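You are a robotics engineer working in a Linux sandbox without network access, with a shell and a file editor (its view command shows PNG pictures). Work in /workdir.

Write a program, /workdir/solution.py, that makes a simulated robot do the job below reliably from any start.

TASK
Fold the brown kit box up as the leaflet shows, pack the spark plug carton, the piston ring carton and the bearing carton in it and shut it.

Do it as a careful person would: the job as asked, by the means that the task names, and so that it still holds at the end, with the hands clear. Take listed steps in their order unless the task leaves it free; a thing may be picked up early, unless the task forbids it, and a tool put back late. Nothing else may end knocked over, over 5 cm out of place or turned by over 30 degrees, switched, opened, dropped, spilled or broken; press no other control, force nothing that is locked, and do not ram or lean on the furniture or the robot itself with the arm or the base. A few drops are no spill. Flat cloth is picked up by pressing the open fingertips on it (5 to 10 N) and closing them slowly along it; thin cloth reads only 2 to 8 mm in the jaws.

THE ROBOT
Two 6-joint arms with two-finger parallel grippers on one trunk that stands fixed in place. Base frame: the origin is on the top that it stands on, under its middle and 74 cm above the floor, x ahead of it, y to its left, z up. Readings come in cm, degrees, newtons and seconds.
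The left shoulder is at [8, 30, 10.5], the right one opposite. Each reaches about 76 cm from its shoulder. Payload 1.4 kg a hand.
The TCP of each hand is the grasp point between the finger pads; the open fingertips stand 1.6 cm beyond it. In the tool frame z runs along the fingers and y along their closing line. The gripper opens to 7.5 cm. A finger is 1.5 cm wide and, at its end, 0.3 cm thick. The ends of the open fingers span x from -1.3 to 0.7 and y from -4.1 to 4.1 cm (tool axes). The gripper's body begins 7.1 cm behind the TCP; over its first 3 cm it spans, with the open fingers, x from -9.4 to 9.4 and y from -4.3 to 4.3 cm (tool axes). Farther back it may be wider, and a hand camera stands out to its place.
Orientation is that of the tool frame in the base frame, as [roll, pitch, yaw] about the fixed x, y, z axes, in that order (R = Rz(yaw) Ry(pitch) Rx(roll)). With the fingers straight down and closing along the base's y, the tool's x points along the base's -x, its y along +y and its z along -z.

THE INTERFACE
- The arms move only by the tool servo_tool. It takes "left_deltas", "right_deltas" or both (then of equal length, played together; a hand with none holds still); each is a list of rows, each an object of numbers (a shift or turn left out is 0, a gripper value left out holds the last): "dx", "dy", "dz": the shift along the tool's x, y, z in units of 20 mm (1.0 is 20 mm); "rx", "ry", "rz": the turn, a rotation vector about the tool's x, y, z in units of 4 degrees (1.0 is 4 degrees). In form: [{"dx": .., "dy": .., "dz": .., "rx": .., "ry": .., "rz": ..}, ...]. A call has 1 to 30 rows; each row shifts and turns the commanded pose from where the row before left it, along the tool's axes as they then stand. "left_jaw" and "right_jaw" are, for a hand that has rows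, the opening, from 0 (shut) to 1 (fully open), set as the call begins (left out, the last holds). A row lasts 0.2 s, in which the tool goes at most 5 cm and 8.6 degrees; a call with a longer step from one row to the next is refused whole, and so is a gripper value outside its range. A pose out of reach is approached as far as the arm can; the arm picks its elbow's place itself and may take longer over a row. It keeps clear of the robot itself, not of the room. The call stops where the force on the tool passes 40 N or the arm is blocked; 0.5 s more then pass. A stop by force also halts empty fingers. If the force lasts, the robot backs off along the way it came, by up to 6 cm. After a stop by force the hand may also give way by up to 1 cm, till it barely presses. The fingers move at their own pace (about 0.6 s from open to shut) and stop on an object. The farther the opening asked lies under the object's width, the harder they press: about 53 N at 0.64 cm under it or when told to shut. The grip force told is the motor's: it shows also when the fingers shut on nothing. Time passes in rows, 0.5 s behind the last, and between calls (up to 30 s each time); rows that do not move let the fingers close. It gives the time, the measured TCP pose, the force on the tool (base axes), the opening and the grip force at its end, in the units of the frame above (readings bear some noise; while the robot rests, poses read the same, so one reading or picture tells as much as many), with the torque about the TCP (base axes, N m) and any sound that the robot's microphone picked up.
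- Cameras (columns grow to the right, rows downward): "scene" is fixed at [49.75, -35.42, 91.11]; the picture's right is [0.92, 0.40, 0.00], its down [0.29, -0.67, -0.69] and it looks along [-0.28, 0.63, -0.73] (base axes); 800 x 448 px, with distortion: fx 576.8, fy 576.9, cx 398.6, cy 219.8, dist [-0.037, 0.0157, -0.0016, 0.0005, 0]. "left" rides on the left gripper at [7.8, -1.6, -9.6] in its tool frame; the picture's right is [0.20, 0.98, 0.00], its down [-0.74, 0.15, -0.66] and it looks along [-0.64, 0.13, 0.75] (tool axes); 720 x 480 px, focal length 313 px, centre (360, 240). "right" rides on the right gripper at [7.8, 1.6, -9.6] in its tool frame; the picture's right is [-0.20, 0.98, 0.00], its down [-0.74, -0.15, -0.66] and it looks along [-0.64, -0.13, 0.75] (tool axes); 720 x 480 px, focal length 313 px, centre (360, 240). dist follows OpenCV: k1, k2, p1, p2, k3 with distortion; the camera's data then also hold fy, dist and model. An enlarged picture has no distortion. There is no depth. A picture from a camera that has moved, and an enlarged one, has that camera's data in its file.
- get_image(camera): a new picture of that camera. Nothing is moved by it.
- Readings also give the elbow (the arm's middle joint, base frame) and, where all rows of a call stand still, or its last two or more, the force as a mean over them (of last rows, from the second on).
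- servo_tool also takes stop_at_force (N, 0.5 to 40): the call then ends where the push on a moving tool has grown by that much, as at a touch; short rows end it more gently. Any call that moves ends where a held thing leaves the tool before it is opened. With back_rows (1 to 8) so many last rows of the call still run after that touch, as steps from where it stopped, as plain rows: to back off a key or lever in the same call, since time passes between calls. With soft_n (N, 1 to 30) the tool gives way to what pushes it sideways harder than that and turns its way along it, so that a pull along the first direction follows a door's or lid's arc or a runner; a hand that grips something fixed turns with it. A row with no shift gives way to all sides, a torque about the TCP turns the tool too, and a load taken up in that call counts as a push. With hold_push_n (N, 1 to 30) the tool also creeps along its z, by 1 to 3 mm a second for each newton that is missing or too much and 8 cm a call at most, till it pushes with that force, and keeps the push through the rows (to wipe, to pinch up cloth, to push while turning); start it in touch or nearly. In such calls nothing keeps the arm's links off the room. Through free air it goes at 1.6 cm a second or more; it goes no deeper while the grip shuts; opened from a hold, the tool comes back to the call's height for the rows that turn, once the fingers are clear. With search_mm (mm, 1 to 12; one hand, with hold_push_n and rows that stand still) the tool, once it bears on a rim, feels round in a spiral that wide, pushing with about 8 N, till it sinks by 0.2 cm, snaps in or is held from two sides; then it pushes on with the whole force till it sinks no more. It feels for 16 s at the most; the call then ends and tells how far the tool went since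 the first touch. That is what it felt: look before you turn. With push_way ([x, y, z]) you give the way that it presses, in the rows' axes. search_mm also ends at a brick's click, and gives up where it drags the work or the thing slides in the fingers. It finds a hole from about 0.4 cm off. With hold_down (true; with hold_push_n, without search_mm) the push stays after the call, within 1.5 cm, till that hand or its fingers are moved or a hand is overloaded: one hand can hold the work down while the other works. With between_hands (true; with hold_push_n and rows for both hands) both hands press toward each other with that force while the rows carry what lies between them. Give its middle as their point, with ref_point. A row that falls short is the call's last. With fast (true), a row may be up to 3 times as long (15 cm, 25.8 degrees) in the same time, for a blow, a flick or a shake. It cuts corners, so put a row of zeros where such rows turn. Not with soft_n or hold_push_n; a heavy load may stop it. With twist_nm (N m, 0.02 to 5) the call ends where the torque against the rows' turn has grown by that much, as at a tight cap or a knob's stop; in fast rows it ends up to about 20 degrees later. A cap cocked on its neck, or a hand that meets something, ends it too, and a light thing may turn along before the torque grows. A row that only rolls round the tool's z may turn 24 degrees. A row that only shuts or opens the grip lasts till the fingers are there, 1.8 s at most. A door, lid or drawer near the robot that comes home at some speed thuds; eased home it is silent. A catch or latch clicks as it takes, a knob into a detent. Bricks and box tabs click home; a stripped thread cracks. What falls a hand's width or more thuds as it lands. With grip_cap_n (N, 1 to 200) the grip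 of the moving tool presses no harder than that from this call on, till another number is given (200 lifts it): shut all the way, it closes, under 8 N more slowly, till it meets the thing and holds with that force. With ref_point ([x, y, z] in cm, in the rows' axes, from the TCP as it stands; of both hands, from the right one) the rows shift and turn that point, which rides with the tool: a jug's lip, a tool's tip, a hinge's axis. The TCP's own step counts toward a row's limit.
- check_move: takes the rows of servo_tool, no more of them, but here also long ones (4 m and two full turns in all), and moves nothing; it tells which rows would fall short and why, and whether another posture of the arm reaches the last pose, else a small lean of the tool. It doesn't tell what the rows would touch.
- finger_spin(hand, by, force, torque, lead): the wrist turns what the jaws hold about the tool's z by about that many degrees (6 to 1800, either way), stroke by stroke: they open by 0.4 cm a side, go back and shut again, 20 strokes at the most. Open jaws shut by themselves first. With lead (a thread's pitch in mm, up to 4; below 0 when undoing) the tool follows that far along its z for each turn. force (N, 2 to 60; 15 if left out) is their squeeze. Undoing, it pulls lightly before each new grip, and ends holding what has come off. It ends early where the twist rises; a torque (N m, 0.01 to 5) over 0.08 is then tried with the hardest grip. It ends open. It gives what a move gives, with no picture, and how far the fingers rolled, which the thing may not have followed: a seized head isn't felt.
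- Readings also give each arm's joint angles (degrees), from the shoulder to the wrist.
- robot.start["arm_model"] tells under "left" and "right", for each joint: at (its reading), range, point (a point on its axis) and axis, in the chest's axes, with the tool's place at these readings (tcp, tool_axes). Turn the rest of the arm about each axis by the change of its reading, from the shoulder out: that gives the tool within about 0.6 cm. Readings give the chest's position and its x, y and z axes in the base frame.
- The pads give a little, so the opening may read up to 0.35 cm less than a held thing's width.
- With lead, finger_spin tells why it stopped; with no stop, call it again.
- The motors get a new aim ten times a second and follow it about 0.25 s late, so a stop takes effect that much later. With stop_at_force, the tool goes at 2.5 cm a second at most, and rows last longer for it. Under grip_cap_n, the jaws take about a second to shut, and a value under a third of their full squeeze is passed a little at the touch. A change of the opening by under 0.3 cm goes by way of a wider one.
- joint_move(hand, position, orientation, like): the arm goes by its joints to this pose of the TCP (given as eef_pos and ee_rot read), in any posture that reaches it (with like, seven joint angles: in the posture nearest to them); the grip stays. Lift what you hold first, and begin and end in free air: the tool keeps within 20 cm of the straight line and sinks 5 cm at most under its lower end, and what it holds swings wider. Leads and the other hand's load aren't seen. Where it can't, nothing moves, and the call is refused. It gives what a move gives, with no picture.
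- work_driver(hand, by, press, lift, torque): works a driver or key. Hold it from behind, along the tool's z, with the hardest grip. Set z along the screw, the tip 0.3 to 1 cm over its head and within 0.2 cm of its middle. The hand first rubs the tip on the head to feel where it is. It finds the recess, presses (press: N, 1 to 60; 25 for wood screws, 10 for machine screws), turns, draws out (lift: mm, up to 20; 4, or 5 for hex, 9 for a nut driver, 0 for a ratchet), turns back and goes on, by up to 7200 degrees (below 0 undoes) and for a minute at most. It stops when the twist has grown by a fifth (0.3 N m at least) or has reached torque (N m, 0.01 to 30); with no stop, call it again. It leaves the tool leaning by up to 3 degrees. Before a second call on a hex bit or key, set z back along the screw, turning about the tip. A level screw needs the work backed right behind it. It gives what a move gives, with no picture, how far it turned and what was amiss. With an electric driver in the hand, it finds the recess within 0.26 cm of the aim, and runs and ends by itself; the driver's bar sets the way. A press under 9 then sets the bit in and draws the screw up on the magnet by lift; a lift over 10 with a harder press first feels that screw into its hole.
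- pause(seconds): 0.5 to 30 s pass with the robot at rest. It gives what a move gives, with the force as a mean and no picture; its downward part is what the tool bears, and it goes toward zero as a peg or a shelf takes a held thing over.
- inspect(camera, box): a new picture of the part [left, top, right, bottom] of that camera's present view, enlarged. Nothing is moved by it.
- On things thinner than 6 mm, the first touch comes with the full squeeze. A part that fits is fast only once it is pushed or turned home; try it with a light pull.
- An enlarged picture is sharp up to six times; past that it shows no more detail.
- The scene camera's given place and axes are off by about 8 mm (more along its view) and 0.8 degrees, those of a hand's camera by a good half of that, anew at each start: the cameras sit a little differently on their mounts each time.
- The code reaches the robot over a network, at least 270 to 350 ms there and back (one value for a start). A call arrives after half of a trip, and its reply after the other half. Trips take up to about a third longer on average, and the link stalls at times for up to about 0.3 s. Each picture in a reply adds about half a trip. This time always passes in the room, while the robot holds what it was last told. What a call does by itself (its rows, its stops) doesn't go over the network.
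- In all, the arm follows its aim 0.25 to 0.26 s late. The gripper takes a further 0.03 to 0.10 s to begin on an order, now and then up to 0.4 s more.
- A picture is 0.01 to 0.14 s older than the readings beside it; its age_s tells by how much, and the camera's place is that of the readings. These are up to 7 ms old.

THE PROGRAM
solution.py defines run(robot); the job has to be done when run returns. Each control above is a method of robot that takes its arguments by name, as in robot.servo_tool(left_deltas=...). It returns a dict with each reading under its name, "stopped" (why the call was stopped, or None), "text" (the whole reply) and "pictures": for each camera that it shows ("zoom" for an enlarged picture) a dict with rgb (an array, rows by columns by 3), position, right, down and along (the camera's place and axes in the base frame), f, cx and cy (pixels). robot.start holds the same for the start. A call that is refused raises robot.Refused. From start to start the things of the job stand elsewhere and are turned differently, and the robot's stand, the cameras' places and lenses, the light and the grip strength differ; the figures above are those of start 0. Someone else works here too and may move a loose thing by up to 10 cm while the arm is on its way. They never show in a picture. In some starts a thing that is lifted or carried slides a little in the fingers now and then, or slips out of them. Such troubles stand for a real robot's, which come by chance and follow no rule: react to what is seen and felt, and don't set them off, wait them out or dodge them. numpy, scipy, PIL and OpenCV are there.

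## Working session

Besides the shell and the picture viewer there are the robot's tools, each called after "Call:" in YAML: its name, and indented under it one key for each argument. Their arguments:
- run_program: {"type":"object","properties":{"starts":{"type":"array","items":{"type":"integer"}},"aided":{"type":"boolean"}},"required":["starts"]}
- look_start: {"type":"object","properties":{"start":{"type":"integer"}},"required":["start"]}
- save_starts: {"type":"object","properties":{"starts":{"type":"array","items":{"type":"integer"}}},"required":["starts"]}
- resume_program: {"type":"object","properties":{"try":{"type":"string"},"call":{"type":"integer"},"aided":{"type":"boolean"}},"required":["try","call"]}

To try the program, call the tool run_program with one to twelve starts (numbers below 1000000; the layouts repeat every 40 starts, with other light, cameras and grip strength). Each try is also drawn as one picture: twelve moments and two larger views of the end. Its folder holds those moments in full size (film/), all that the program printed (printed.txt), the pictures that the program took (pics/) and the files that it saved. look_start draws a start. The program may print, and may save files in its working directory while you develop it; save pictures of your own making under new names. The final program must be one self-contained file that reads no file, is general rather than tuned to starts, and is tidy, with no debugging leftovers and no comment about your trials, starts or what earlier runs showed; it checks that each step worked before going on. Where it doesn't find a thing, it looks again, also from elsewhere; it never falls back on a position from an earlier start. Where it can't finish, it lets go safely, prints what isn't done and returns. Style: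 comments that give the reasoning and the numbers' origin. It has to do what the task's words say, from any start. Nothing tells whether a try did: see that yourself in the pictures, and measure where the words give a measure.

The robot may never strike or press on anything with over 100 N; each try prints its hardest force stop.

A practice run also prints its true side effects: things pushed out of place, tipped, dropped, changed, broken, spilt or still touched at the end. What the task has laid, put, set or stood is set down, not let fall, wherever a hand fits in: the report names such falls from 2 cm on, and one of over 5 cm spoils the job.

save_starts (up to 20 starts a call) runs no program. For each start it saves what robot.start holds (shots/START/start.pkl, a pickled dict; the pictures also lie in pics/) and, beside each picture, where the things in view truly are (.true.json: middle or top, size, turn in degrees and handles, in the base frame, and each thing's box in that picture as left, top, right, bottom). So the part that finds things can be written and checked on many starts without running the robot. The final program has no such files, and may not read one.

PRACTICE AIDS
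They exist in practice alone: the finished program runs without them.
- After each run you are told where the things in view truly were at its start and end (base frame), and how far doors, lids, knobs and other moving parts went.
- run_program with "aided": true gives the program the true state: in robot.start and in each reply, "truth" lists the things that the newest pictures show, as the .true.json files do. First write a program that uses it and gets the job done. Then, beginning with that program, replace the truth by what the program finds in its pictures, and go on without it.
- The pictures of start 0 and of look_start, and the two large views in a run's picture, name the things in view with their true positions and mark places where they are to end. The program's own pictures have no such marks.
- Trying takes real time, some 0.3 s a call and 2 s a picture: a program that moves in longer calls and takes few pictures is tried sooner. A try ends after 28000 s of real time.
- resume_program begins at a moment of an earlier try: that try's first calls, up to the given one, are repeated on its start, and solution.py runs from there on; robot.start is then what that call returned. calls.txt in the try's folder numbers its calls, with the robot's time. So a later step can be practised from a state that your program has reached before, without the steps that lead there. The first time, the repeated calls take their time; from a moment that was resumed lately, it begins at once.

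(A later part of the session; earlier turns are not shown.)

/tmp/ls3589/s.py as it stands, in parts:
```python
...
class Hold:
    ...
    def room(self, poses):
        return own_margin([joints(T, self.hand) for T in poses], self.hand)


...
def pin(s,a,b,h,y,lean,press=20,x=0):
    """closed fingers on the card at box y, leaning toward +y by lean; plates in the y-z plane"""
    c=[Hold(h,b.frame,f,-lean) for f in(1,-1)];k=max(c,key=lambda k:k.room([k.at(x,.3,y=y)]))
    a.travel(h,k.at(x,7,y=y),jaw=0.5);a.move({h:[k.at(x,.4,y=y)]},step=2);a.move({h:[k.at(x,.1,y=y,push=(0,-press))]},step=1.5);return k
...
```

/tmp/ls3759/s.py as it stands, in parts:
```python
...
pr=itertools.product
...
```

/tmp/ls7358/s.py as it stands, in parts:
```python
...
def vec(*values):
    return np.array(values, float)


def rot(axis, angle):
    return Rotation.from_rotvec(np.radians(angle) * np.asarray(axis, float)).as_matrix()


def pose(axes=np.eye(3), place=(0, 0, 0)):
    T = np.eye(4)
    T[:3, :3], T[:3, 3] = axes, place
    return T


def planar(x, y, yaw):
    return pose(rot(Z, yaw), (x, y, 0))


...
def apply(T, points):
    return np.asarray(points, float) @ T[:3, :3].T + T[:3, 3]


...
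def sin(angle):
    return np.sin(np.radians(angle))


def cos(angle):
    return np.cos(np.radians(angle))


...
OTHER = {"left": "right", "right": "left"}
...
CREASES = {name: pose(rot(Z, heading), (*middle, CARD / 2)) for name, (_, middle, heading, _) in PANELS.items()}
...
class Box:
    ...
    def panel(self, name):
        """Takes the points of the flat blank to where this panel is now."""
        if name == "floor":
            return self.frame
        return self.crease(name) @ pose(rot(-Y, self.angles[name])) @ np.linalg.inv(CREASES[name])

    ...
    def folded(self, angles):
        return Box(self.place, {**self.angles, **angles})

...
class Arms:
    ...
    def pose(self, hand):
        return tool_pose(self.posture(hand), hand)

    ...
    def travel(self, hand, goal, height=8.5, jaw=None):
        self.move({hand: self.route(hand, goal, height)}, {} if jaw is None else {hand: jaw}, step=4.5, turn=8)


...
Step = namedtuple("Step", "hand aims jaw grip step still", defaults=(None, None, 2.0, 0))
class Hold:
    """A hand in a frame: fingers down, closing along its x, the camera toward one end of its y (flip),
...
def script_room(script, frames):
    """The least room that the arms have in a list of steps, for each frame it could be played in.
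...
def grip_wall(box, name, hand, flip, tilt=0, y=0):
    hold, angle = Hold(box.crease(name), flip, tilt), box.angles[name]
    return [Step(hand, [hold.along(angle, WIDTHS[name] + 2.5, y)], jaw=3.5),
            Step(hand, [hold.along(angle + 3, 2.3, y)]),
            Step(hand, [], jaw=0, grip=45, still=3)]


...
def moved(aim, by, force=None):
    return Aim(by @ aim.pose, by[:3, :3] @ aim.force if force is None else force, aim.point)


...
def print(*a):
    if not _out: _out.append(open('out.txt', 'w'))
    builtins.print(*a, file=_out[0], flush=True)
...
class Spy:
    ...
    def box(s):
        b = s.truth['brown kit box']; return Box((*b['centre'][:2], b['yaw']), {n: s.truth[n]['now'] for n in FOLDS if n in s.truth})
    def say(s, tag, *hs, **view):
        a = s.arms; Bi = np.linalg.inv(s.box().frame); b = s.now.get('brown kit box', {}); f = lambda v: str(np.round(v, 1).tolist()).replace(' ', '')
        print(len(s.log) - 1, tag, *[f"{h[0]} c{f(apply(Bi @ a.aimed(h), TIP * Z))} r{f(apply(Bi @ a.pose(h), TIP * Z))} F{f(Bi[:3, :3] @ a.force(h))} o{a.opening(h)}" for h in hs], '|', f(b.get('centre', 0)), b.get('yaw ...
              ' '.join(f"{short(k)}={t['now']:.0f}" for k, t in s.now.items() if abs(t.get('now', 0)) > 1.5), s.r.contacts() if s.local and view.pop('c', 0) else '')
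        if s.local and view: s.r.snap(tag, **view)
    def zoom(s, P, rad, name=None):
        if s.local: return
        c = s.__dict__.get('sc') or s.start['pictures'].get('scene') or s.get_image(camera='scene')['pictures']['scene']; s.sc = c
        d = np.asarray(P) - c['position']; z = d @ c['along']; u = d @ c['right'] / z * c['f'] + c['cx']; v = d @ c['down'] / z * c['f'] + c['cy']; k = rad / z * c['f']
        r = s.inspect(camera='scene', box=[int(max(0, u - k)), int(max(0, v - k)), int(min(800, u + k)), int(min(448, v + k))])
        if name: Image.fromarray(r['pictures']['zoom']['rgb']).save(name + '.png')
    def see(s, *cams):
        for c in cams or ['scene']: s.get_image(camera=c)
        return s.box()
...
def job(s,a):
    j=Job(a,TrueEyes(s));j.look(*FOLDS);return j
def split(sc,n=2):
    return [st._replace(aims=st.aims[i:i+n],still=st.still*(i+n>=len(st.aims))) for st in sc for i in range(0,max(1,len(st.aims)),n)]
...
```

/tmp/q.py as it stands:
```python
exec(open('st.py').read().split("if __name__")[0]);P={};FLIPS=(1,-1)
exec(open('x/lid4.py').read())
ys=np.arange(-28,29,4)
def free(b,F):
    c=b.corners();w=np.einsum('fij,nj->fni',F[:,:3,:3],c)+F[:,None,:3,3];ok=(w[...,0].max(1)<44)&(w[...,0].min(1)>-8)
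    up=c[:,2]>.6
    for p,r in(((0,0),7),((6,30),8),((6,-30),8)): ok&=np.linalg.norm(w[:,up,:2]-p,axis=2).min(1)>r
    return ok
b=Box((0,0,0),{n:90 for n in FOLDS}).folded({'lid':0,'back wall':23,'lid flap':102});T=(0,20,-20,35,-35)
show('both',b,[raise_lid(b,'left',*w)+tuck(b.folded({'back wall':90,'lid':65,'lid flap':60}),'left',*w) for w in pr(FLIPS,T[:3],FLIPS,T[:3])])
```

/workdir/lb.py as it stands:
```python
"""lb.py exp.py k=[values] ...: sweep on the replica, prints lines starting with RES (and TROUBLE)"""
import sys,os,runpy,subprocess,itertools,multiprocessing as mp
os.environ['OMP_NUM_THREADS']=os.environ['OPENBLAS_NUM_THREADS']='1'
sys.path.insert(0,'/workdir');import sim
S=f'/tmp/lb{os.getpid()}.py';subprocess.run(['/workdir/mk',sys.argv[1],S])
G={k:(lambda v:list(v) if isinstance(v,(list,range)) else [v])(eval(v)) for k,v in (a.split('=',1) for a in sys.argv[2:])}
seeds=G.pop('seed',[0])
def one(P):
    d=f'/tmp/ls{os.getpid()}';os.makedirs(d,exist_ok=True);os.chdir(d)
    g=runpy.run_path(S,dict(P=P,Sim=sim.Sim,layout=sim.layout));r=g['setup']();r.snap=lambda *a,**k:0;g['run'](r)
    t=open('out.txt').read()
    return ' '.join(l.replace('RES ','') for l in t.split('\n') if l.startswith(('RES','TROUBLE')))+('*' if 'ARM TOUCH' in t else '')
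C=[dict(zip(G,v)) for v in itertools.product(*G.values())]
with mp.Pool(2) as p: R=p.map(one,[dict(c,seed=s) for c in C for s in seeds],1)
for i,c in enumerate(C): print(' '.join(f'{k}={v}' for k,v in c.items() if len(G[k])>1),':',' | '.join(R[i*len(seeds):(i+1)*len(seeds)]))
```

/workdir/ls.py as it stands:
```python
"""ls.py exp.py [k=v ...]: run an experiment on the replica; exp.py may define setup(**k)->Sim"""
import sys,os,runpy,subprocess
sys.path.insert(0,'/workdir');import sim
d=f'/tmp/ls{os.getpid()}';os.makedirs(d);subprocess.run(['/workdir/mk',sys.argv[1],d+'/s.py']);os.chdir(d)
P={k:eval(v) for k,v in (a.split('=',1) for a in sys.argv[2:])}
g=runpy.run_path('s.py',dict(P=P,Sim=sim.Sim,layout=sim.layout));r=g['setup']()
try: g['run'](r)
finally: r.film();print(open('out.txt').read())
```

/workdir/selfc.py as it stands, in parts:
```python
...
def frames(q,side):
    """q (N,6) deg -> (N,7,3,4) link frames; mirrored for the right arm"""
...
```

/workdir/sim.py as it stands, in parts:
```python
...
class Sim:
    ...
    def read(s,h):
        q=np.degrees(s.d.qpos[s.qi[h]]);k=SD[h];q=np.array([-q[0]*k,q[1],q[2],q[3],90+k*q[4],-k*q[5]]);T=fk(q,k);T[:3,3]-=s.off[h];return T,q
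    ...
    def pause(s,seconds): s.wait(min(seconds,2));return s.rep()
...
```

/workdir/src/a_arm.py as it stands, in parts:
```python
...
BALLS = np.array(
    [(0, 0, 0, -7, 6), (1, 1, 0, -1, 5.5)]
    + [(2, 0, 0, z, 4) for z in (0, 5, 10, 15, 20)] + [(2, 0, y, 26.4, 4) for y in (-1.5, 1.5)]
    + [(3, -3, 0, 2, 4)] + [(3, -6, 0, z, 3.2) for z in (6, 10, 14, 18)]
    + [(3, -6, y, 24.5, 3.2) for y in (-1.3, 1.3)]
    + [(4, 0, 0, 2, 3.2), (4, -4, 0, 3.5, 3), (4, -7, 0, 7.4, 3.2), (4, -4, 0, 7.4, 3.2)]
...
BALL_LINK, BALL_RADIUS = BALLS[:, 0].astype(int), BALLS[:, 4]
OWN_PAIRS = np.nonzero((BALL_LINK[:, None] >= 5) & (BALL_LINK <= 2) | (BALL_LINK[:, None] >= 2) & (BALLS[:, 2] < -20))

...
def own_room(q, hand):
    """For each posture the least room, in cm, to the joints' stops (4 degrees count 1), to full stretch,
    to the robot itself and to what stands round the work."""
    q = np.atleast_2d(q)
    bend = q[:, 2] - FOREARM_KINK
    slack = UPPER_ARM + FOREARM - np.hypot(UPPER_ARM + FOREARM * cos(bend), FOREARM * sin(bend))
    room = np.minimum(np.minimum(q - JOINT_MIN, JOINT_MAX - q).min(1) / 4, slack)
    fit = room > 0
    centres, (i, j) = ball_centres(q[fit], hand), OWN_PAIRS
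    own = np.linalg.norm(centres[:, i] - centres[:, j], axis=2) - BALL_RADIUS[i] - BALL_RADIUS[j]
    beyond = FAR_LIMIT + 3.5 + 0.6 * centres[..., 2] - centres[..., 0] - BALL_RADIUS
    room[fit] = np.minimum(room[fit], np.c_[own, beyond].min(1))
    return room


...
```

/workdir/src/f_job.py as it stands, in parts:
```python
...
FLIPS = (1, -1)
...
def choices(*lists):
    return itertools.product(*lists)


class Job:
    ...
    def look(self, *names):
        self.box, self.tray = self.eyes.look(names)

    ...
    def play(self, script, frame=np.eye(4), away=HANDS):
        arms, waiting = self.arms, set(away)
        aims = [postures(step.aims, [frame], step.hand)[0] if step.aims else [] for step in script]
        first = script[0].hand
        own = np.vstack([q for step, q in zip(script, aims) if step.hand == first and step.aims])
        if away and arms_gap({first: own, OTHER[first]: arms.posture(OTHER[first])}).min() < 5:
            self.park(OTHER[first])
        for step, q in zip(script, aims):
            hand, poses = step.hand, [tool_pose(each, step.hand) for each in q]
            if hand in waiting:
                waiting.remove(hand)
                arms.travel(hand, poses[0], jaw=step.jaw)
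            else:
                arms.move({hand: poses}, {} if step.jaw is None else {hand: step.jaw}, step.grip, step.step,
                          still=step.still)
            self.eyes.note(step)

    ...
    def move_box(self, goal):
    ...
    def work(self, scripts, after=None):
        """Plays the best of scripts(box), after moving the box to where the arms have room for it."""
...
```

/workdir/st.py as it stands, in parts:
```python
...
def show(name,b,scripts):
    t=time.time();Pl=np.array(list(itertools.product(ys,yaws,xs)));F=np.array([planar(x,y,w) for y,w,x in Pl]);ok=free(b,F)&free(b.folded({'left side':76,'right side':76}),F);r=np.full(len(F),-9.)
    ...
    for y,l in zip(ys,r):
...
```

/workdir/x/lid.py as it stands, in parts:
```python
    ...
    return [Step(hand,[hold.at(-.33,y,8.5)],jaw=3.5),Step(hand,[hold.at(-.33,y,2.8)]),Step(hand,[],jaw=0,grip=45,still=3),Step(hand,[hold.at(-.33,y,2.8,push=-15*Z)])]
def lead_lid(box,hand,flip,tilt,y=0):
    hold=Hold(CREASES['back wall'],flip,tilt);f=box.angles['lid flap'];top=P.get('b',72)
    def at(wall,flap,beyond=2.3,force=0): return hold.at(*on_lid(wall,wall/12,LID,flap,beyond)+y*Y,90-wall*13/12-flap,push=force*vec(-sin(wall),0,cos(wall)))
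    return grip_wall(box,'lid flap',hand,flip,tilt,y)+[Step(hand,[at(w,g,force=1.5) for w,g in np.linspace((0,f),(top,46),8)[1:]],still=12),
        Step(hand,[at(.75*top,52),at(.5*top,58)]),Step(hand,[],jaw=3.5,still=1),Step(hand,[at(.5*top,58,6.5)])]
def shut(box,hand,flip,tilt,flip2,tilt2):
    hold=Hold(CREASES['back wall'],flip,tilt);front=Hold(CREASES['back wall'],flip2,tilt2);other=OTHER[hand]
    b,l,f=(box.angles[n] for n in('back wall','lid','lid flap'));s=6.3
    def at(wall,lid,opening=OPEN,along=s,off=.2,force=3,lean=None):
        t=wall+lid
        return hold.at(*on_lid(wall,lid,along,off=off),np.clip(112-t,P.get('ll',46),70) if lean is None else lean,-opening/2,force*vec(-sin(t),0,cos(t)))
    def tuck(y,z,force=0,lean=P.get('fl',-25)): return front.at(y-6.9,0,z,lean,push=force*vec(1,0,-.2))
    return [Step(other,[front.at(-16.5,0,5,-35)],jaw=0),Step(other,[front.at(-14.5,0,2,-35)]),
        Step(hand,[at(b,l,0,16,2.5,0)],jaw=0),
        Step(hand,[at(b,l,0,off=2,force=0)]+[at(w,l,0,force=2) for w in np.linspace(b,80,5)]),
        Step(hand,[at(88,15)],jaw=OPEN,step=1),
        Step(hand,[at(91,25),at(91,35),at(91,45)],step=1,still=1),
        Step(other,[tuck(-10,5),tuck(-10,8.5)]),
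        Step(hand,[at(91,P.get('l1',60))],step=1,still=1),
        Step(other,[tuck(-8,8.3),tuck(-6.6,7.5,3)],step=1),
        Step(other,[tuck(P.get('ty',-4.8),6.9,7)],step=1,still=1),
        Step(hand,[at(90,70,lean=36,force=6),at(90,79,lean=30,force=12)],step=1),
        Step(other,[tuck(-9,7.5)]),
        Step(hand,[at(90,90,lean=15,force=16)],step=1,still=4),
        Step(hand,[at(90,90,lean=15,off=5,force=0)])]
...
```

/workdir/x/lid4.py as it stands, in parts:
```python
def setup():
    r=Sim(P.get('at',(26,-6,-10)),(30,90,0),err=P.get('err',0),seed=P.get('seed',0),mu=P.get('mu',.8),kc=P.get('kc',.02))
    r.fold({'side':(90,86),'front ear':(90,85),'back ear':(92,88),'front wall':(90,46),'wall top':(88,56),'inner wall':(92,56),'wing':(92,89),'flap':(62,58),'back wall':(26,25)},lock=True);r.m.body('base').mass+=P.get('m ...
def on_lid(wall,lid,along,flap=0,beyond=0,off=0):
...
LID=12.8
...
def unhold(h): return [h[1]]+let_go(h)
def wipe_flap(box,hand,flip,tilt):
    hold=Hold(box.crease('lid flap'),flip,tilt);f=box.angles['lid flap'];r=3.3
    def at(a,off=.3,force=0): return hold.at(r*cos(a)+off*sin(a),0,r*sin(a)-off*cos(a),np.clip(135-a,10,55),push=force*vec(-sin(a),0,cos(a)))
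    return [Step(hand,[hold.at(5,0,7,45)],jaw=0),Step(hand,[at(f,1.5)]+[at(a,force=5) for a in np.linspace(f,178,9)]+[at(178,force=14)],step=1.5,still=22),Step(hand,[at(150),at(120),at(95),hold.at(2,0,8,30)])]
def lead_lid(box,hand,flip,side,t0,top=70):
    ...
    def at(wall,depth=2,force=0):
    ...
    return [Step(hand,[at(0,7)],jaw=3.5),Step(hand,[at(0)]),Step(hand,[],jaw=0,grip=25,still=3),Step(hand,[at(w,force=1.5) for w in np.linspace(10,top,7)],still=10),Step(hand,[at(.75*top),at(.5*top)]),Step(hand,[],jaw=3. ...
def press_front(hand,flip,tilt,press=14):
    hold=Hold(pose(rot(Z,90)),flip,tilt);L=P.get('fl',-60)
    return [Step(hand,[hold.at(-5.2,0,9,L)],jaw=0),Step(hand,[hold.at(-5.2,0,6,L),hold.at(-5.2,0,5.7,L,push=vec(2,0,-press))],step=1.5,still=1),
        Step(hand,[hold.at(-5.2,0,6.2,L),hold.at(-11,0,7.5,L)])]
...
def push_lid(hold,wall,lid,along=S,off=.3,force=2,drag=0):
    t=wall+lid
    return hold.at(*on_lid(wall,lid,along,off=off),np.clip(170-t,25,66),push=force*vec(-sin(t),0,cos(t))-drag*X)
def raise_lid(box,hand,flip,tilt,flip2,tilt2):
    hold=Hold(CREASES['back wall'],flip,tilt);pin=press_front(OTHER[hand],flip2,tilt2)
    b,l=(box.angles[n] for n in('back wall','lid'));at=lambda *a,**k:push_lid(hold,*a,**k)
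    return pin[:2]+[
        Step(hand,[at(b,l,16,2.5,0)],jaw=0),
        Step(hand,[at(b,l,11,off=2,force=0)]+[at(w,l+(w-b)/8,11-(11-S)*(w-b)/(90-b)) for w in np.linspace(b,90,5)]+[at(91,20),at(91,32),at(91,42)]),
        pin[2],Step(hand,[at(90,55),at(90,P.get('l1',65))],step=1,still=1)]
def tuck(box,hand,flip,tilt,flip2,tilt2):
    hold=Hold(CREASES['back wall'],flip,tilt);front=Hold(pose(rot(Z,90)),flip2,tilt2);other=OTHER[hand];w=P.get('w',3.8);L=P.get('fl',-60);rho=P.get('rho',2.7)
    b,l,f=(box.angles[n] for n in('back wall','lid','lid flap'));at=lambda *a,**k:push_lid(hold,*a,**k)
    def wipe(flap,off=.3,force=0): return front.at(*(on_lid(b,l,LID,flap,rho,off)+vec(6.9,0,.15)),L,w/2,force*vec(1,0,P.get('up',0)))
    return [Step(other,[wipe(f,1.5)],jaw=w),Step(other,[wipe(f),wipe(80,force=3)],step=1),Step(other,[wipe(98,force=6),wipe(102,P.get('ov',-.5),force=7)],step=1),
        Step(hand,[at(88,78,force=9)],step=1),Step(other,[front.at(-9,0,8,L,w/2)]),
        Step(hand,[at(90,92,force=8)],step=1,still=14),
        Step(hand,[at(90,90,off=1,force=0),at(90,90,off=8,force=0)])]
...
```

View /workdir/v/a.png

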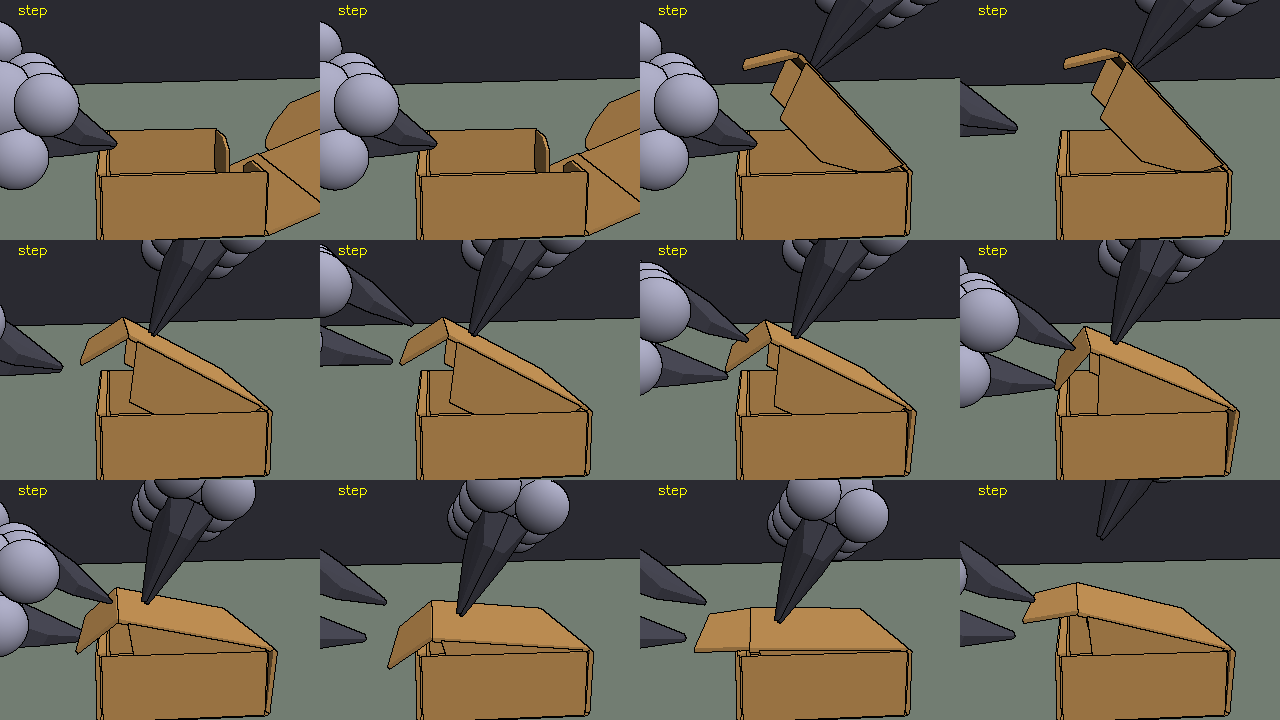

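```bash
cd /workdir && python3 - <<'E'
s=open('x/lid4.py').read()
a=s.index('def tuck');
s=s[:a]+'''def face(flip,tilt,y,z,force=0):
    if P.get('ii',1):
        return Hold(np.eye(4),-1,P.get('ft',38)).at(0,y-.95,z-.74,push=force*Y)
    return Hold(pose(rot(Z,90)),flip,tilt).at(y-.3,0,z,P.get('ll',-17),push=force*X)
def tuck(box,hand,flip,tilt,flip2,tilt2):
    other=OTHER[hand];_,y,z=apply(box.panel('lid flap'),(0,29.5,0));z-=P.get('below',1);f=lambda *a:face(flip2,tilt2,*a);ye,ze=P.get('ye',-4.6),P.get('ze',6.5)+.5*P.get('ii',1)
    return [Step(other,[f(y-4,z),f(y-1.2,z)],jaw=4*P.get('ii',1)),Step(other,[f(y,z),f((y+ye)/2-.1,.25*z+.75*ze,2.5)],step=1),Step(other,[f(ye,ze,4)],step=1)]
def home(box,hand,flip,tilt,flip2,tilt2):
    hold=Hold(CREASES['back wall'],flip,tilt);at=lambda *a,**k:push_lid(hold,*a,**k);other=OTHER[hand]
    return [Step(hand,[at(85,80,force=P.get('lf',7),drag=2)],step=1),Step(other,[face(flip2,tilt2,-9,7.5)]),
        Step(hand,[at(90,92,force=8)],step=1,still=14),
        Step(hand,[at(90,90,off=1,force=0),at(90,90,off=8,force=0)])]
def exp(s,a):
    j=job(s,a);j.eyes.verbose=s.local;j.eyes.view=dict(az=-6,el=10,at=(0,-1,8),dist=45,c=1)
    T=(0,20,-20,35,-35);L=P.get('L','left');pk=[]
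    b=j.box.at((0,0,0));W=list(choices(FLIPS,T[:3],FLIPS,T[:3]));ops=[raise_lid(b,L,*w)+tuck(b.folded({'back wall':90,'lid':58}),L,*w)+home(b,L,*w) for w in W]
    rooms=[min(2.5,script_room(o,[j.box.frame])[0]) for o in ops];w=W[np.argmax(rooms)];print(w,max(rooms))
    j.play(raise_lid(b,L,*w),j.box.frame);j.look();j.play(tuck(j.box.at((0,0,0)),L,*w),j.box.frame,());j.look();m=apply(j.box.at((0,0,0)).panel('lid flap'),(0,29.5,0))[1]+6.08;j.play(home(b,L,*w),j.box.frame,());s.pause(seconds=3);j.look()
    print('RES',*['%.0f'%j.box.angles[n] for n in('back wall','lid','lid flap')],'m%.1f'%m,'pk%.0f'%s.r.peak[s.r.H.index('lid flap')]);del s.r.frames[:5]
'''
s=s.replace("P.get('l1',65)","P.get('l1',60)").replace("at(90,55),","")
open('x/lid5.py','w').write(s)
E
python3 ls.py x/lid5.py | ./fl2 | cut -c1-220
sed -i "s/lid4/lid5/; /^show/d" /tmp/q.py; cat >> /tmp/q.py <<'E'
for P['ii'] in(0,1): show('both',b,[raise_lid(b,'left',*w)+tuck(b.folded({'back wall':90,'lid':58,'lid flap':60}),'left',*w)+home(b,'left',*w) for w in pr(FLIPS,T[:3],FLIPS,T[:3])])
E
python3 /tmp/q.py
```

```text
1 look | [26.0,-6.0,0.1] -10 lf=60 bw=22 
(1, -20, 1, 0) -0.685666260396002
2 r r[-0.1,-5.3,8.9] F[5.4,-3.5,0.5] o-0.02 | [26.0,-6.0,0.1] -10 lf=60 bw=22 {}
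3 r r[-0.5,-5.4,5.7] F[-1.2,-7.6,22.0] o-0.02 | [26.0,-6.0,0.1] -10 lf=60 bw=22 {R f-1/wall top: 15.4}
4 l r[0.3,27.7,6.0] F[1.3,1.4,2.3] o-0.02 | [26.0,-6.0,0.1] -10 lf=60 bw=23 {R f-1/wall top: 15.1}
5 l r[0.3,0.1,13.1] F[-3.6,4.8,-1.0] o-0.02 | [26.0,-6.0,0.1] -10 lf=60 lid=43 bw=90 {back wall/L back ear: 1.0, back wall/R back ear: 1.0, R f-1/wall top: 14.8, L f-1/lid: 2.4}
6 r r[0.2,-11.0,7.4] F[-5.4,11.1,-2.2] o-0.02 | [26.1,-6.0,0.1] -10 lf=60 lid=43 bw=90 {back wall/L back ear: 0.7, back wall/R back ear: 0.7, L f-1/lid: 2.1}
7 l r[0.2,-1.6,11.1] F[-3.1,4.4,-0.5] o-0.02 | [26.2,-6.4,0.1] -10 lf=60 lid=58 bw=90 {L f-1/lid: 2.0}
8 look | [26.2,-6.4,0.1] -10 lf=60 bw=90 lid=58 
9 r r[-0.2,-9.8,8.6] F[-1.7,-4.6,-0.6] o4.0 | [26.2,-6.4,0.1] -10 lf=60 lid=58 bw=90 {L f-1/lid: 1.9}
10 r r[-0.2,-7.1,7.0] F[1.0,-6.2,3.3] o4.0 | [26.2,-6.4,0.1] -10 lf=79 lid=67 bw=83 {L f-1/lid: 4.0, lid flap/R f1: 2.9}
 ! 11 [TIGHT R row 2 q[ 32. -20. 134. 33. 60. -42.] joint,reach,own [10.1 26.1 8.2] apart -0.3]
11 r r[-0.2,-5.9,6.1] F[-0.8,-8.3,-0.7] o4.0 | [26.2,-6.2,0.1] -10 lf=97 lid=69 bw=82 {L back ear/L lid wing: 1.2, R back ear/R lid wing: 1.2, L f-1/lid: 5.9, lid flap/R f1: 3.4, lid flap/R f-1: 0.8}
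12 look | [26.2,-6.2,0.1] -10 lf=97 bw=82 lid=69 
 ! 13 [TIGHT L row 0 q[ 57. 11. 102. 37. 88. 51.] joint,reach,own [12.7 14.6 9.7] apart 0.2]
13 l r[0.3,-2.3,8.5] F[1.6,3.0,10.0] o-0.02 | [26.3,-5.9,0.1] -10 lf=93 lid=80 bw=85 {L back ear/L lid wing: 1.6, R back ear/R lid wing: 1.6, inner wall/lid flap: 0.9, L f1/lid: 7.2, lid flap/R f1: 3.3}
14 r r[0.2,-9.6,7.3] F[3.0,4.9,1.6] o4.0 | [26.3,-5.9,0.1] -10 lf=93 lid=82 bw=85 {L back ear/L lid wing: 1.0, R back ear/R lid wing: 0.9, inner wall/lid flap: 2.8, L f1/lid: 5.1}
15 l r[0.3,-2.8,5.4] F[2.8,-1.8,11.6] o-0.02 | [26.3,-5.8,0.1] -10 lf=83 lid=95 bw=87 {L back ear/lid: 12.6, lid/R back ear: 12.2, inner wall/lid flap: 9.7, L f1/lid: 10.5}
16 l r[0.7,-3.3,14.1] F[-0.6,1.7,-3.1] o-0.02 | [26.3,-5.7,0.1] -10 lf=84 lid=95 bw=87 {L back ear/lid: 10.3, lid/R back ear: 10.8, inner wall/lid flap: 2.1}
18 look | [26.3,-5.7,0.1] -10 lf=84 bw=87 lid=95 
RES 87 95 84 m0.8 pk113
clock 35.07999999999691

both 3.9s 
    -180  -90   0     90
both 3.9s 
    -180  -90   0     90
```

View /workdir/v/a.png

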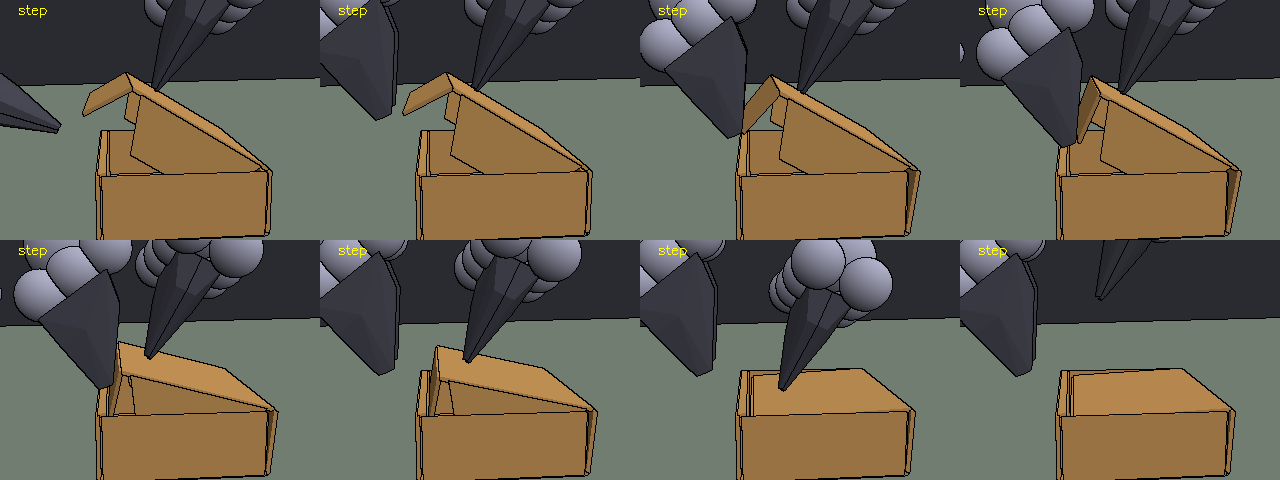

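```bash
cd /workdir && sed -i "s/np.clip(170-t,25,66)/np.clip(195-t,P.get('ml',42),66)/; s/P.get('ft',38)/P.get('ft',45)/; s/P.get('ll',-17)/P.get('ll',-24)/" x/lid5.py && python3 /tmp/q.py; time python3 lb.py x/lid5.py ii=[0,1] m=[0,.2] err=.3 'seed=range(5)'
```

```text
both 4.2s 
    -180  -90   0     90
-24 ...        .1....     ..
-12 ...........1....... .. .
 -8 ...........1.......... .
 -4 ...........11...........
  0 ...........11...........
  4 ............1...........
both 4.3s 
    -180  -90   0     90
-12 ...........13...... .. .
 -8 ...........131........ .
 -4 ...........231..........
  0 ...........12...........
  4 ............2...........
ii=0 m=0 : 88 95 84 m1.1 pk113 | 88 95 84 m1.3 pk113 | 88 95 84 m1.2 pk113 | 88 95 84 m1.1 pk113 | 86 79 34 m0.6 pk113
ii=0 m=0.2 : 87 95 84 m1.3 pk113 | 87 96 83 m1.6 pk113 | 88 95 84 m1.6 pk113 | 88 95 84 m1.3 pk113 | 87 95 84 m1.0 pk113
ii=1 m=0 : 88 95 84 m1.1 pk113 | 88 95 84 m1.0 pk113 | 88 95 84 m1.3 pk113 | 88 95 84 m1.1 pk113 | 88 95 84 m0.8 pk113
ii=1 m=0.2 : 87 95 84 m1.2 pk113 | 87 95 84 m1.6 pk113 | 88 95 84 m1.7 pk113 | 87 95 84 m1.1 pk113 | 87 96 83 m0.8 pk113
real	1m21.954s
user	2m40.093s
sys	0m0.179s
```

```bash
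cd /workdir && python3 - <<'E'
s=open('x/lid5.py').read()
a=s.index('def wipe_flap');b=s.index('def press_front')
s=s[:a]+'''def lead_lid(box,hand,flip,tilt,y=0):
    hold=Hold(CREASES['back wall'],flip,tilt);f=box.angles['lid flap'];top=P.get('b',62)
    def at(wall,beyond=2.3,force=0): return hold.at(*on_lid(wall,wall/12,LID,f,beyond)+y*Y,90-wall*13/12-f,push=force*vec(-sin(wall),0,cos(wall)))
    return grip_wall(box,'lid flap',hand,flip,tilt,y)+[Step(hand,[at(w,force=1.5) for w in np.linspace(0,top,8)[1:]],still=12),
        Step(hand,[at(.7*top),at(.4*top)]),Step(hand,[],jaw=3.5,still=1),Step(hand,[at(.4*top,6.5)])]
'''+s[b:]
open('x/lid5.py','w').write(s)
a=s.index('def exp')
s=s[:a]+'''def exp(s,a):
    j=job(s,a);T=(0,20,-20,35,-35);L,F='right','left'
    j.work(lambda b:[p[:2]+lead_lid(b,L,*w[:2])+p[2:] for w in choices(FLIPS,T,FLIPS,T[:3]) for p in[press_front(F,*w[2:])]]);j.look('lid flap','back wall')
    W=list(choices(FLIPS,T[:3],FLIPS,T[:3]));j.move_box(vec(P.get('x',26),6,-180))
    b=j.box.at((0,0,0));ops=[raise_lid(b,L,*w)+tuck(b.folded({'back wall':90,'lid':58}),L,*w)+home(b,L,*w) for w in W]
    rooms=[min(2.5,script_room(o,[j.box.frame])[0]) for o in ops];w=W[np.argmax(rooms)];print(w,max(rooms))
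    def note(st): s.see('left');s.say('step',st.hand)
    j.play(raise_lid(b,L,*w),j.box.frame);j.look('lid flap','back wall','lid');j.eyes.note=note
    j.play(tuck(j.box.at((0,0,0)),L,*w),j.box.frame,());j.look();j.play(home(b,L,*w),j.box.frame,());s.pause(seconds=10);j.look('lid');s.zoom(apply(j.box.frame,(0,0,4)),16)
'''
s=s.replace("(26,-6,-10)","(24.1,20,-178)").replace(",'back wall':(26,25)","")
open('x/r14.py','w').write(s)
E
sed -i "/show('both/d" /tmp/q.py; cat >> /tmp/q.py <<'E'
b0=b.folded({'back wall':0,'lid flap':60})
show('lead',b0,[p[:2]+lead_lid(b0,'left',*w[:2])+p[2:] for w in pr(FLIPS,T,FLIPS,T[:3]) for p in[press_front('right',*w[2:])]])
ops=[raise_lid(b,'left',*w)+tuck(b.folded({'back wall':90,'lid':58,'lid flap':60}),'left',*w)+home(b,'left',*w) for w in pr(FLIPS,T[:3],FLIPS,T[:3])]
print(xs,np.max([script_room(o,[planar(x,-6,0) for x in xs]) for o in ops],0).round(1))
E
python3 /tmp/q.py;python3 ls.py x/r14.py | ./fl2 | cut -c1-150
```

```text
lead 8.1s 
    -180  -90   0     90
 -4 ..... .   11....    .. .
  0 ... . . . 12..... . ....
  4 ...   . ..14.. ..    ...
  8 ....  . ..252. . . . ...
 12 ..... . ..264..    .. ..
 16 .....   ..155. .   .. ..
 20 ....      1363  .   ....
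 24 ..         155.  .  ....
 28 ..         1352      ...
[16 18 20 22 24 26 28 30 32] [-0.1 -0.  -0.2  0.1  0.2  1.8  2.7  3.1  3.1]
1 look | [24.1,20.0,0.1] -178 lf=60 
goal [ 26. -1. -160.] [4.09] here -1.0
8 look | [25.4,-0.9,0.1] -160 lf=60 
19 look | [24.9,-0.5,0.1] -159 lf=62 lid=-3 bw=3 
26 look | [25.4,6.4,0.1] -180 lf=62 lid=-2 bw=4 
(-1, 0, -1, 0) 2.447959911132184
 ! 29 ["ARM TOUCH {(R4, world): 21.4}"]
 ! 30 ["ARM TOUCH {(R4, world): 21.4, (R6, world): 34.2}"]
33 look | [26.0,8.0,0.1] -179 lf=61 lid=51 bw=90 
35 step l c[0.0,-9.0,10.6] r[0.1,-9.1,10.7] F[-5.7,-5.2,3.7] o4.0 | [26.0,8.0,0.1] -179 lf=61 lid=51 bw=90 
37 step l c[0.0,-5.8,8.2] r[0.3,-6.3,7.9] F[0.4,-5.6,4.5] o4.0 | [26.0,8.0,0.1] -180 lf=82 lid=63 bw=82 
39 step l c[-0.1,-3.9,7.6] r[0.3,-5.0,6.8] F[0.1,-7.4,3.8] o4.0 | [26.0,7.9,0.1] -180 lf=101 lid=66 bw=80 
40 look | [25.9,7.9,0.1] -180 lf=101 lid=66 bw=80 
42 step r c[0.4,-0.9,5.6] r[0.5,-1.9,8.7] F[4.0,9.4,6.8] o-0.02 | [26.0,7.9,0.1] -180 lf=108 lid=74 bw=88 
44 step l c[0.0,-9.2,7.2] r[-0.1,-9.2,7.1] F[5.9,5.3,-3.0] o4.0 | [26.1,8.2,0.1] -179 lf=93 lid=79 bw=85 
46 step r c[1.2,0.5,1.1] r[0.4,-2.4,5.3] F[-1.6,-1.0,11.8] o-0.02 | [26.1,8.0,0.1] -179 lf=83 lid=96 bw=88 
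48 step r c[0.2,-2.5,13.5] r[0.1,-2.8,14.0] F[1.4,1.0,-2.8] o-0.02 | [26.1,8.0,0.1] -179 lf=83 lid=96 bw=88 
50 look | [26.1,8.0,0.1] -179 lf=83 lid=96 bw=88 
clock 82.5999999999889
```

```bash
cd /workdir && python3 - <<'E'
s=open('x/lid5.py').read()
a=s.index('def lead_lid');b=s.index('def press_front')
s=s[:a]+s[b:]
a=s.index('def raise_lid');b=s.index('def face')
s=s[:a]+'''def raise_lid(box,hand,flip,tilt,flip2,tilt2):
    hold=Hold(CREASES['back wall'],flip,tilt);pin=press_front(OTHER[hand],flip2,tilt2)
    b,l,f=(box.angles[n] for n in('back wall','lid','lid flap'));at=lambda *a,**k:push_lid(hold,*a,**k);top=P.get('b',66)
    def on(wall,off=.3,force=0): return hold.at(*on_lid(wall,wall/12,LID,f,1.4,off),min(62,48+wall/2),push=force*(vec(-sin(wall),0,cos(wall))-P.get('rad',2.5)*vec(cos(wall),0,sin(wall))))
    lead=[Step(hand,[hold.at(23,0,7,48),on(b,1.2)],jaw=0),Step(hand,[on(b)]+[on(w,force=1.4) for w in np.linspace(b,top,8)],still=8),Step(hand,[on(45,force=.7),on(24,force=.3),at(22,0,15.5,0,0)])]
    b=22
    return pin[:2]+lead+[
        Step(hand,[at(b,l,15.5,2.5,0),at(b,l,11,off=2,force=0)]+[at(w,l+(w-b)/8,11-(11-S)*(w-b)/(90-b)) for w in np.linspace(b,90,5)]+[at(91,20),at(91,32),at(91,42)]),
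        pin[2],Step(hand,[at(90,P.get('l1',60))],step=1,still=1)]
'''+s[b:]
s=s.replace(",'back wall':(26,25)","").replace("(26,-6,-10)","(29,-6,0)").replace("P.get('ml',42),66)","P.get('ml',42),62)")
open('x/lid5.py','w').write(s)
a=s.index('def exp')
s=s[:a]+'''def exp(s,a):
    j=job(s,a);T=(0,20,-20,35,-35);L,F='right','left'
    W=list(choices(FLIPS,T[:3],FLIPS,T[:3]));j.move_box(vec(30,6,-180))
    b=j.box.at((0,0,0));ops=[raise_lid(b,L,*w)+tuck(b.folded({'back wall':90,'lid':58}),L,*w)+home(b,L,*w) for w in W]
    rooms=[min(2.5,script_room(o,[j.box.frame])[0]) for o in ops];w=W[np.argmax(rooms)];print(w,max(rooms))
    def note(st): s.see('left');s.say('step',st.hand)
    j.eyes.note=note;j.play(raise_lid(b,L,*w),j.box.frame);j.look('lid flap','back wall','lid')
    j.play(tuck(j.box.at((0,0,0)),L,*w),j.box.frame,());j.look();j.play(home(b,L,*w),j.box.frame,());s.pause(seconds=10);j.look('lid');s.zoom(apply(j.box.frame,(0,0,4)),16)
'''
open('x/r14.py','w').write(s)
s=open('src/a_arm.py').read()
s=s.replace("""    room[fit] = np.minimum(room[fit], np.c_[own, beyond].min(1))""","""    above = (centres[..., 2] - BALL_RADIUS + 1)[:, BULKY]
    room[fit] = np.minimum(room[fit], np.c_[own, beyond, above].min(1))""").replace("OWN_PAIRS =","BULKY = (BALL_LINK > 2) & ((BALL_LINK < 6) | (BALLS[:, 3] < -6))  # from the forearm to the fingers' roots\nOWN_PAIRS =",1)
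open('src/a_arm.py','w').write(s)
E
python3 ls.py x/lid5.py | ./fl2 | cut -c1-180 | head -12;  python3 lb.py x/lid5.py m=[0,.2] err=.35 'seed=range(6)'
```

```text
1 look | [29.0,-6.0,0.1] 0 lf=60 
(1, 0, 1, 0) 2.5
2 r r[-0.1,-5.3,9.0] F[4.8,-3.7,0.6] o-0.02 | [29.0,-6.0,0.1] 0 lf=60 {}
3 r r[-0.4,-5.3,5.7] F[1.8,-6.1,18.9] o-0.02 | [29.0,-6.0,0.1] 0 lf=60 {R f-1/wall top: 15.7}
4 l r[-0.1,29.9,7.4] F[1.4,-0.3,3.1] o-0.02 | [29.0,-6.0,0.1] 0 lf=60 {R f-1/wall top: 15.7}
5 l r[-0.1,12.5,17.7] F[-0.5,2.0,-2.0] o-0.02 | [29.0,-6.0,0.1] 0 lf=61 {R f-1/wall top: 15.4}
6 l r[-0.0,26.2,7.8] F[-4.3,-6.1,-1.4] o-0.02 | [29.1,-6.0,0.1] 0 lf=61 {R f-1/wall top: 15.3}
7 l r[-0.3,0.6,11.8] F[0.3,1.9,1.6] o-0.02 | [29.1,-6.0,0.1] 0 lf=61 {R f-1/wall top: 15.1}
8 r r[0.2,-11.0,7.4] F[-5.2,7.2,-1.4] o-0.02 | [29.1,-6.0,0.1] 0 lf=61 {}
9 l r[-0.2,-1.1,9.7] F[-4.8,3.8,-2.0] o-0.02 | [29.1,-6.0,0.1] 0 lf=61 {}
10 look | [29.1,-6.0,0.1] 0 lf=61 
 ! 11 [TIGHT R row 14 q[ 51. 22. 106. 13. 62. -14.] joint,reach,own [14.9 15.8 16.7] apart -5.6, "ARM TOUCH {(L lid wing, L1): 9.0}"]
m=0 : -0 0 61 m33.4 pk113* | 4 42 63 m10.2 pk113* | -0 1 61 m33.3 pk113* | TROUBLE a pose was out of reach* | 0 -0 61 m33.4 pk113* | -0 0 61 m33.4 pk113*
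m=0.2 : TROUBLE a pose was out of reach* | 4 66 63 m9.3 pk113* | -1 1 61 m33.4 pk113* | TROUBLE a pose was out of reach* | 0 -0 62 m33.4 pk113* | TROUBLE a pose was out of reach*
```

```bash
cd /workdir && cp x/lid5.py x/t.py && cat >> x/t.py <<'E'
def exp(s,a):
    j=job(s,a);j.eyes.verbose=s.local;j.eyes.view=dict(az=-6,el=10,at=(0,22,6),dist=45,c=1);b=j.box.at((0,0,0))
    sc=raise_lid(b,'left',1,0,1,0);j.play(sc[:3]+split(sc[3:4],1),j.box.frame);del s.r.frames[:3];del s.r.frames[4:]
E
python3 ls.py x/t.py | ./fl2 | cut -c1-180 | tail -12
```

```text
4 l r[-0.1,29.9,7.4] F[1.4,-0.3,3.1] o-0.02 | [29.0,-6.0,0.1] 0 lf=60 {R f-1/wall top: 15.7}
5 l r[-0.7,24.5,4.4] F[-0.5,5.8,14.8] o-0.02 | [28.9,-6.0,0.1] 0 lf=100 {R f-1/wall top: 15.9, L f-1/lid flap: 6.2}
6 l r[-0.4,25.4,2.4] F[1.3,7.5,4.6] o-0.02 | [28.9,-6.0,0.1] 0 lf=89 {R f-1/wall top: 19.1, L f-1/lid flap: 5.2}
7 l r[-0.5,25.1,5.0] F[-1.9,-0.6,-3.0] o-0.02 | [29.1,-6.1,0.1] 0 lf=80 lid=6 bw=4 {R f-1/wall top: 16.3, L f-1/lid flap: 2.8}
8 l r[-0.5,24.2,8.0] F[-2.1,1.4,-3.4] o-0.02 | [29.1,-6.1,0.1] 0 lf=74 lid=10 bw=11 {R f-1/wall top: 15.8, L f-1/lid flap: 1.7}
9 l r[-0.4,22.7,10.6] F[-2.0,2.0,-3.6] o-0.02 | [29.1,-6.1,0.1] 0 lf=71 lid=14 bw=17 {R f-1/wall top: 15.7, L f-1/lid flap: 1.0}
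10 l r[-0.4,20.8,13.1] F[-1.3,4.2,-2.2] o-0.02 | [29.1,-6.1,0.1] 0 lf=70 lid=18 bw=22 {R f-1/wall top: 15.6, L f-1/lid flap: 1.0}
11 l r[-0.4,18.5,15.0] F[-0.4,5.0,-2.0] o-0.02 | [29.1,-6.1,0.1] 0 lf=70 lid=23 bw=27 {R f-1/wall top: 15.6, L f1/lid flap: 1.2}
12 l r[-0.3,15.8,16.5] F[0.3,5.4,-1.3] o-0.02 | [29.1,-6.1,0.1] 0 lf=70 lid=28 bw=33 {R f-1/wall top: 15.6, L f1/lid flap: 1.4}
13 l r[-0.2,12.7,17.6] F[0.7,4.1,-0.8] o-0.02 | [29.1,-6.1,0.1] 0 lf=72 lid=33 bw=40 {R f-1/wall top: 15.1, L f1/lid flap: 1.4}
clock 18.360000000000703
```

```bash
cd /workdir && python3 - <<'E'
s=open('src/f_job.py').read()
s=s.replace("""                arms.travel(hand, poses[0], jaw=step.jaw)
            else:
""","""                arms.travel(hand, poses.pop(0), jaw=step.jaw)
            if poses or not step.aims:
""")
open('src/f_job.py','w').write(s)
for f in('x/lid5.py','x/t.py','x/r14.py'):
    s=open(f).read();s=s.replace("[hold.at(23,0,7,48),on(b,1.2)]","[hold.at(23,0,7,48),moved(on(b),pose(place=2.5*Y))]");open(f,'w').write(s)
E
python3 ls.py x/t.py | ./fl2 | cut -c1-180 | tail -12;  python3 lb.py x/lid5.py m=.1 err=.35 'seed=range(6)'
```

```text
5 l r[-0.3,28.5,1.2] F[1.0,3.1,2.9] o-0.02 | [29.0,-6.0,0.1] 0 lf=60 {R f-1/wall top: 15.7}
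6 l r[-0.3,26.1,1.3] F[4.2,5.9,0.9] o-0.02 | [29.0,-6.0,0.1] 0 lf=62 {R f-1/wall top: 15.7, L f-1/lid flap: 1.4}
7 l r[-0.4,25.8,1.6] F[3.4,7.4,-0.7] o-0.02 | [29.1,-6.0,0.1] 0 lf=72 {R f-1/wall top: 4.6, L f-1/lid flap: 2.1}
8 l r[-0.3,25.1,5.0] F[-1.5,-0.9,-3.3] o-0.02 | [29.1,-6.1,0.1] 0 lf=72 lid=7 bw=6 {R f-1/wall top: 16.2, L f-1/lid flap: 2.5}
9 l r[-0.4,24.1,8.0] F[-1.7,0.6,-3.8] o-0.02 | [29.2,-6.1,0.1] 0 lf=67 lid=11 bw=13 {R f-1/wall top: 15.8, L f-1/lid flap: 1.1}
10 l r[-0.4,22.7,10.6] F[-1.4,1.8,-3.7] o-0.02 | [29.2,-6.1,0.1] 0 lf=66 lid=14 bw=18 {R f-1/wall top: 15.8, L f-1/lid flap: 0.8}
11 l r[-0.4,20.8,13.1] F[-0.8,4.2,-2.3] o-0.02 | [29.2,-6.1,0.1] 0 lf=66 lid=19 bw=23 {R f-1/wall top: 15.5, L f-1/lid flap: 0.9}
12 l r[-0.3,18.5,14.9] F[-0.1,4.9,-2.0] o-0.02 | [29.2,-6.1,0.1] 0 lf=68 lid=23 bw=28 {R f-1/wall top: 15.4, L f1/lid flap: 0.7, L f-1/lid flap: 0.4}
13 l r[-0.3,15.8,16.5] F[0.6,5.3,-1.3] o-0.02 | [29.2,-6.1,0.1] 0 lf=69 lid=28 bw=34 {R f-1/wall top: 15.6, L f1/lid flap: 1.4}
14 l r[-0.3,12.7,17.6] F[1.0,4.0,-0.7] o-0.02 | [29.2,-6.1,0.1] 0 lf=71 lid=32 bw=40 {R f-1/wall top: 15.0, L f1/lid flap: 1.3}
clock 19.32000000000017

 : 7 68 63 m9.1 pk115* | 5 64 63 m9.5 pk113* | 9 68 63 m9.0 pk115* | 8 26 62 m7.8 pk116* | 6 66 63 m9.1 pk114* | 11 70 64 m8.6 pk118*
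```

```bash
cd /workdir && python3 - <<'E'
for f in('x/lid5.py','x/r14.py'):
    s=open(f).read();s=s.replace("P.get('b',66)","P.get('b',80)").replace("on(24,force=.3),at(22,0,15.5,0,0)","on(24,force=.3),at(18,0,15.5,0,0)").replace("    b=22\n","    b=15\n").replace("[at(b,l,15.5,2.5,0),at(b,l,11,off=2,force=0)]","[hold.at(21,0,1.5,55),hold.at(15.5,0,1.5,55)]");open(f,'w').write(s)
E
python3 lb.py x/lid5.py m=.1 err=.35 'seed=range(4)'; ./mk x/r14.py
```

```text
 : 88 95 84 m1.1 pk113 | 87 95 84 m1.8 pk113 | 88 95 84 m1.8 pk113 | 88 95 84 m1.3 pk113
```

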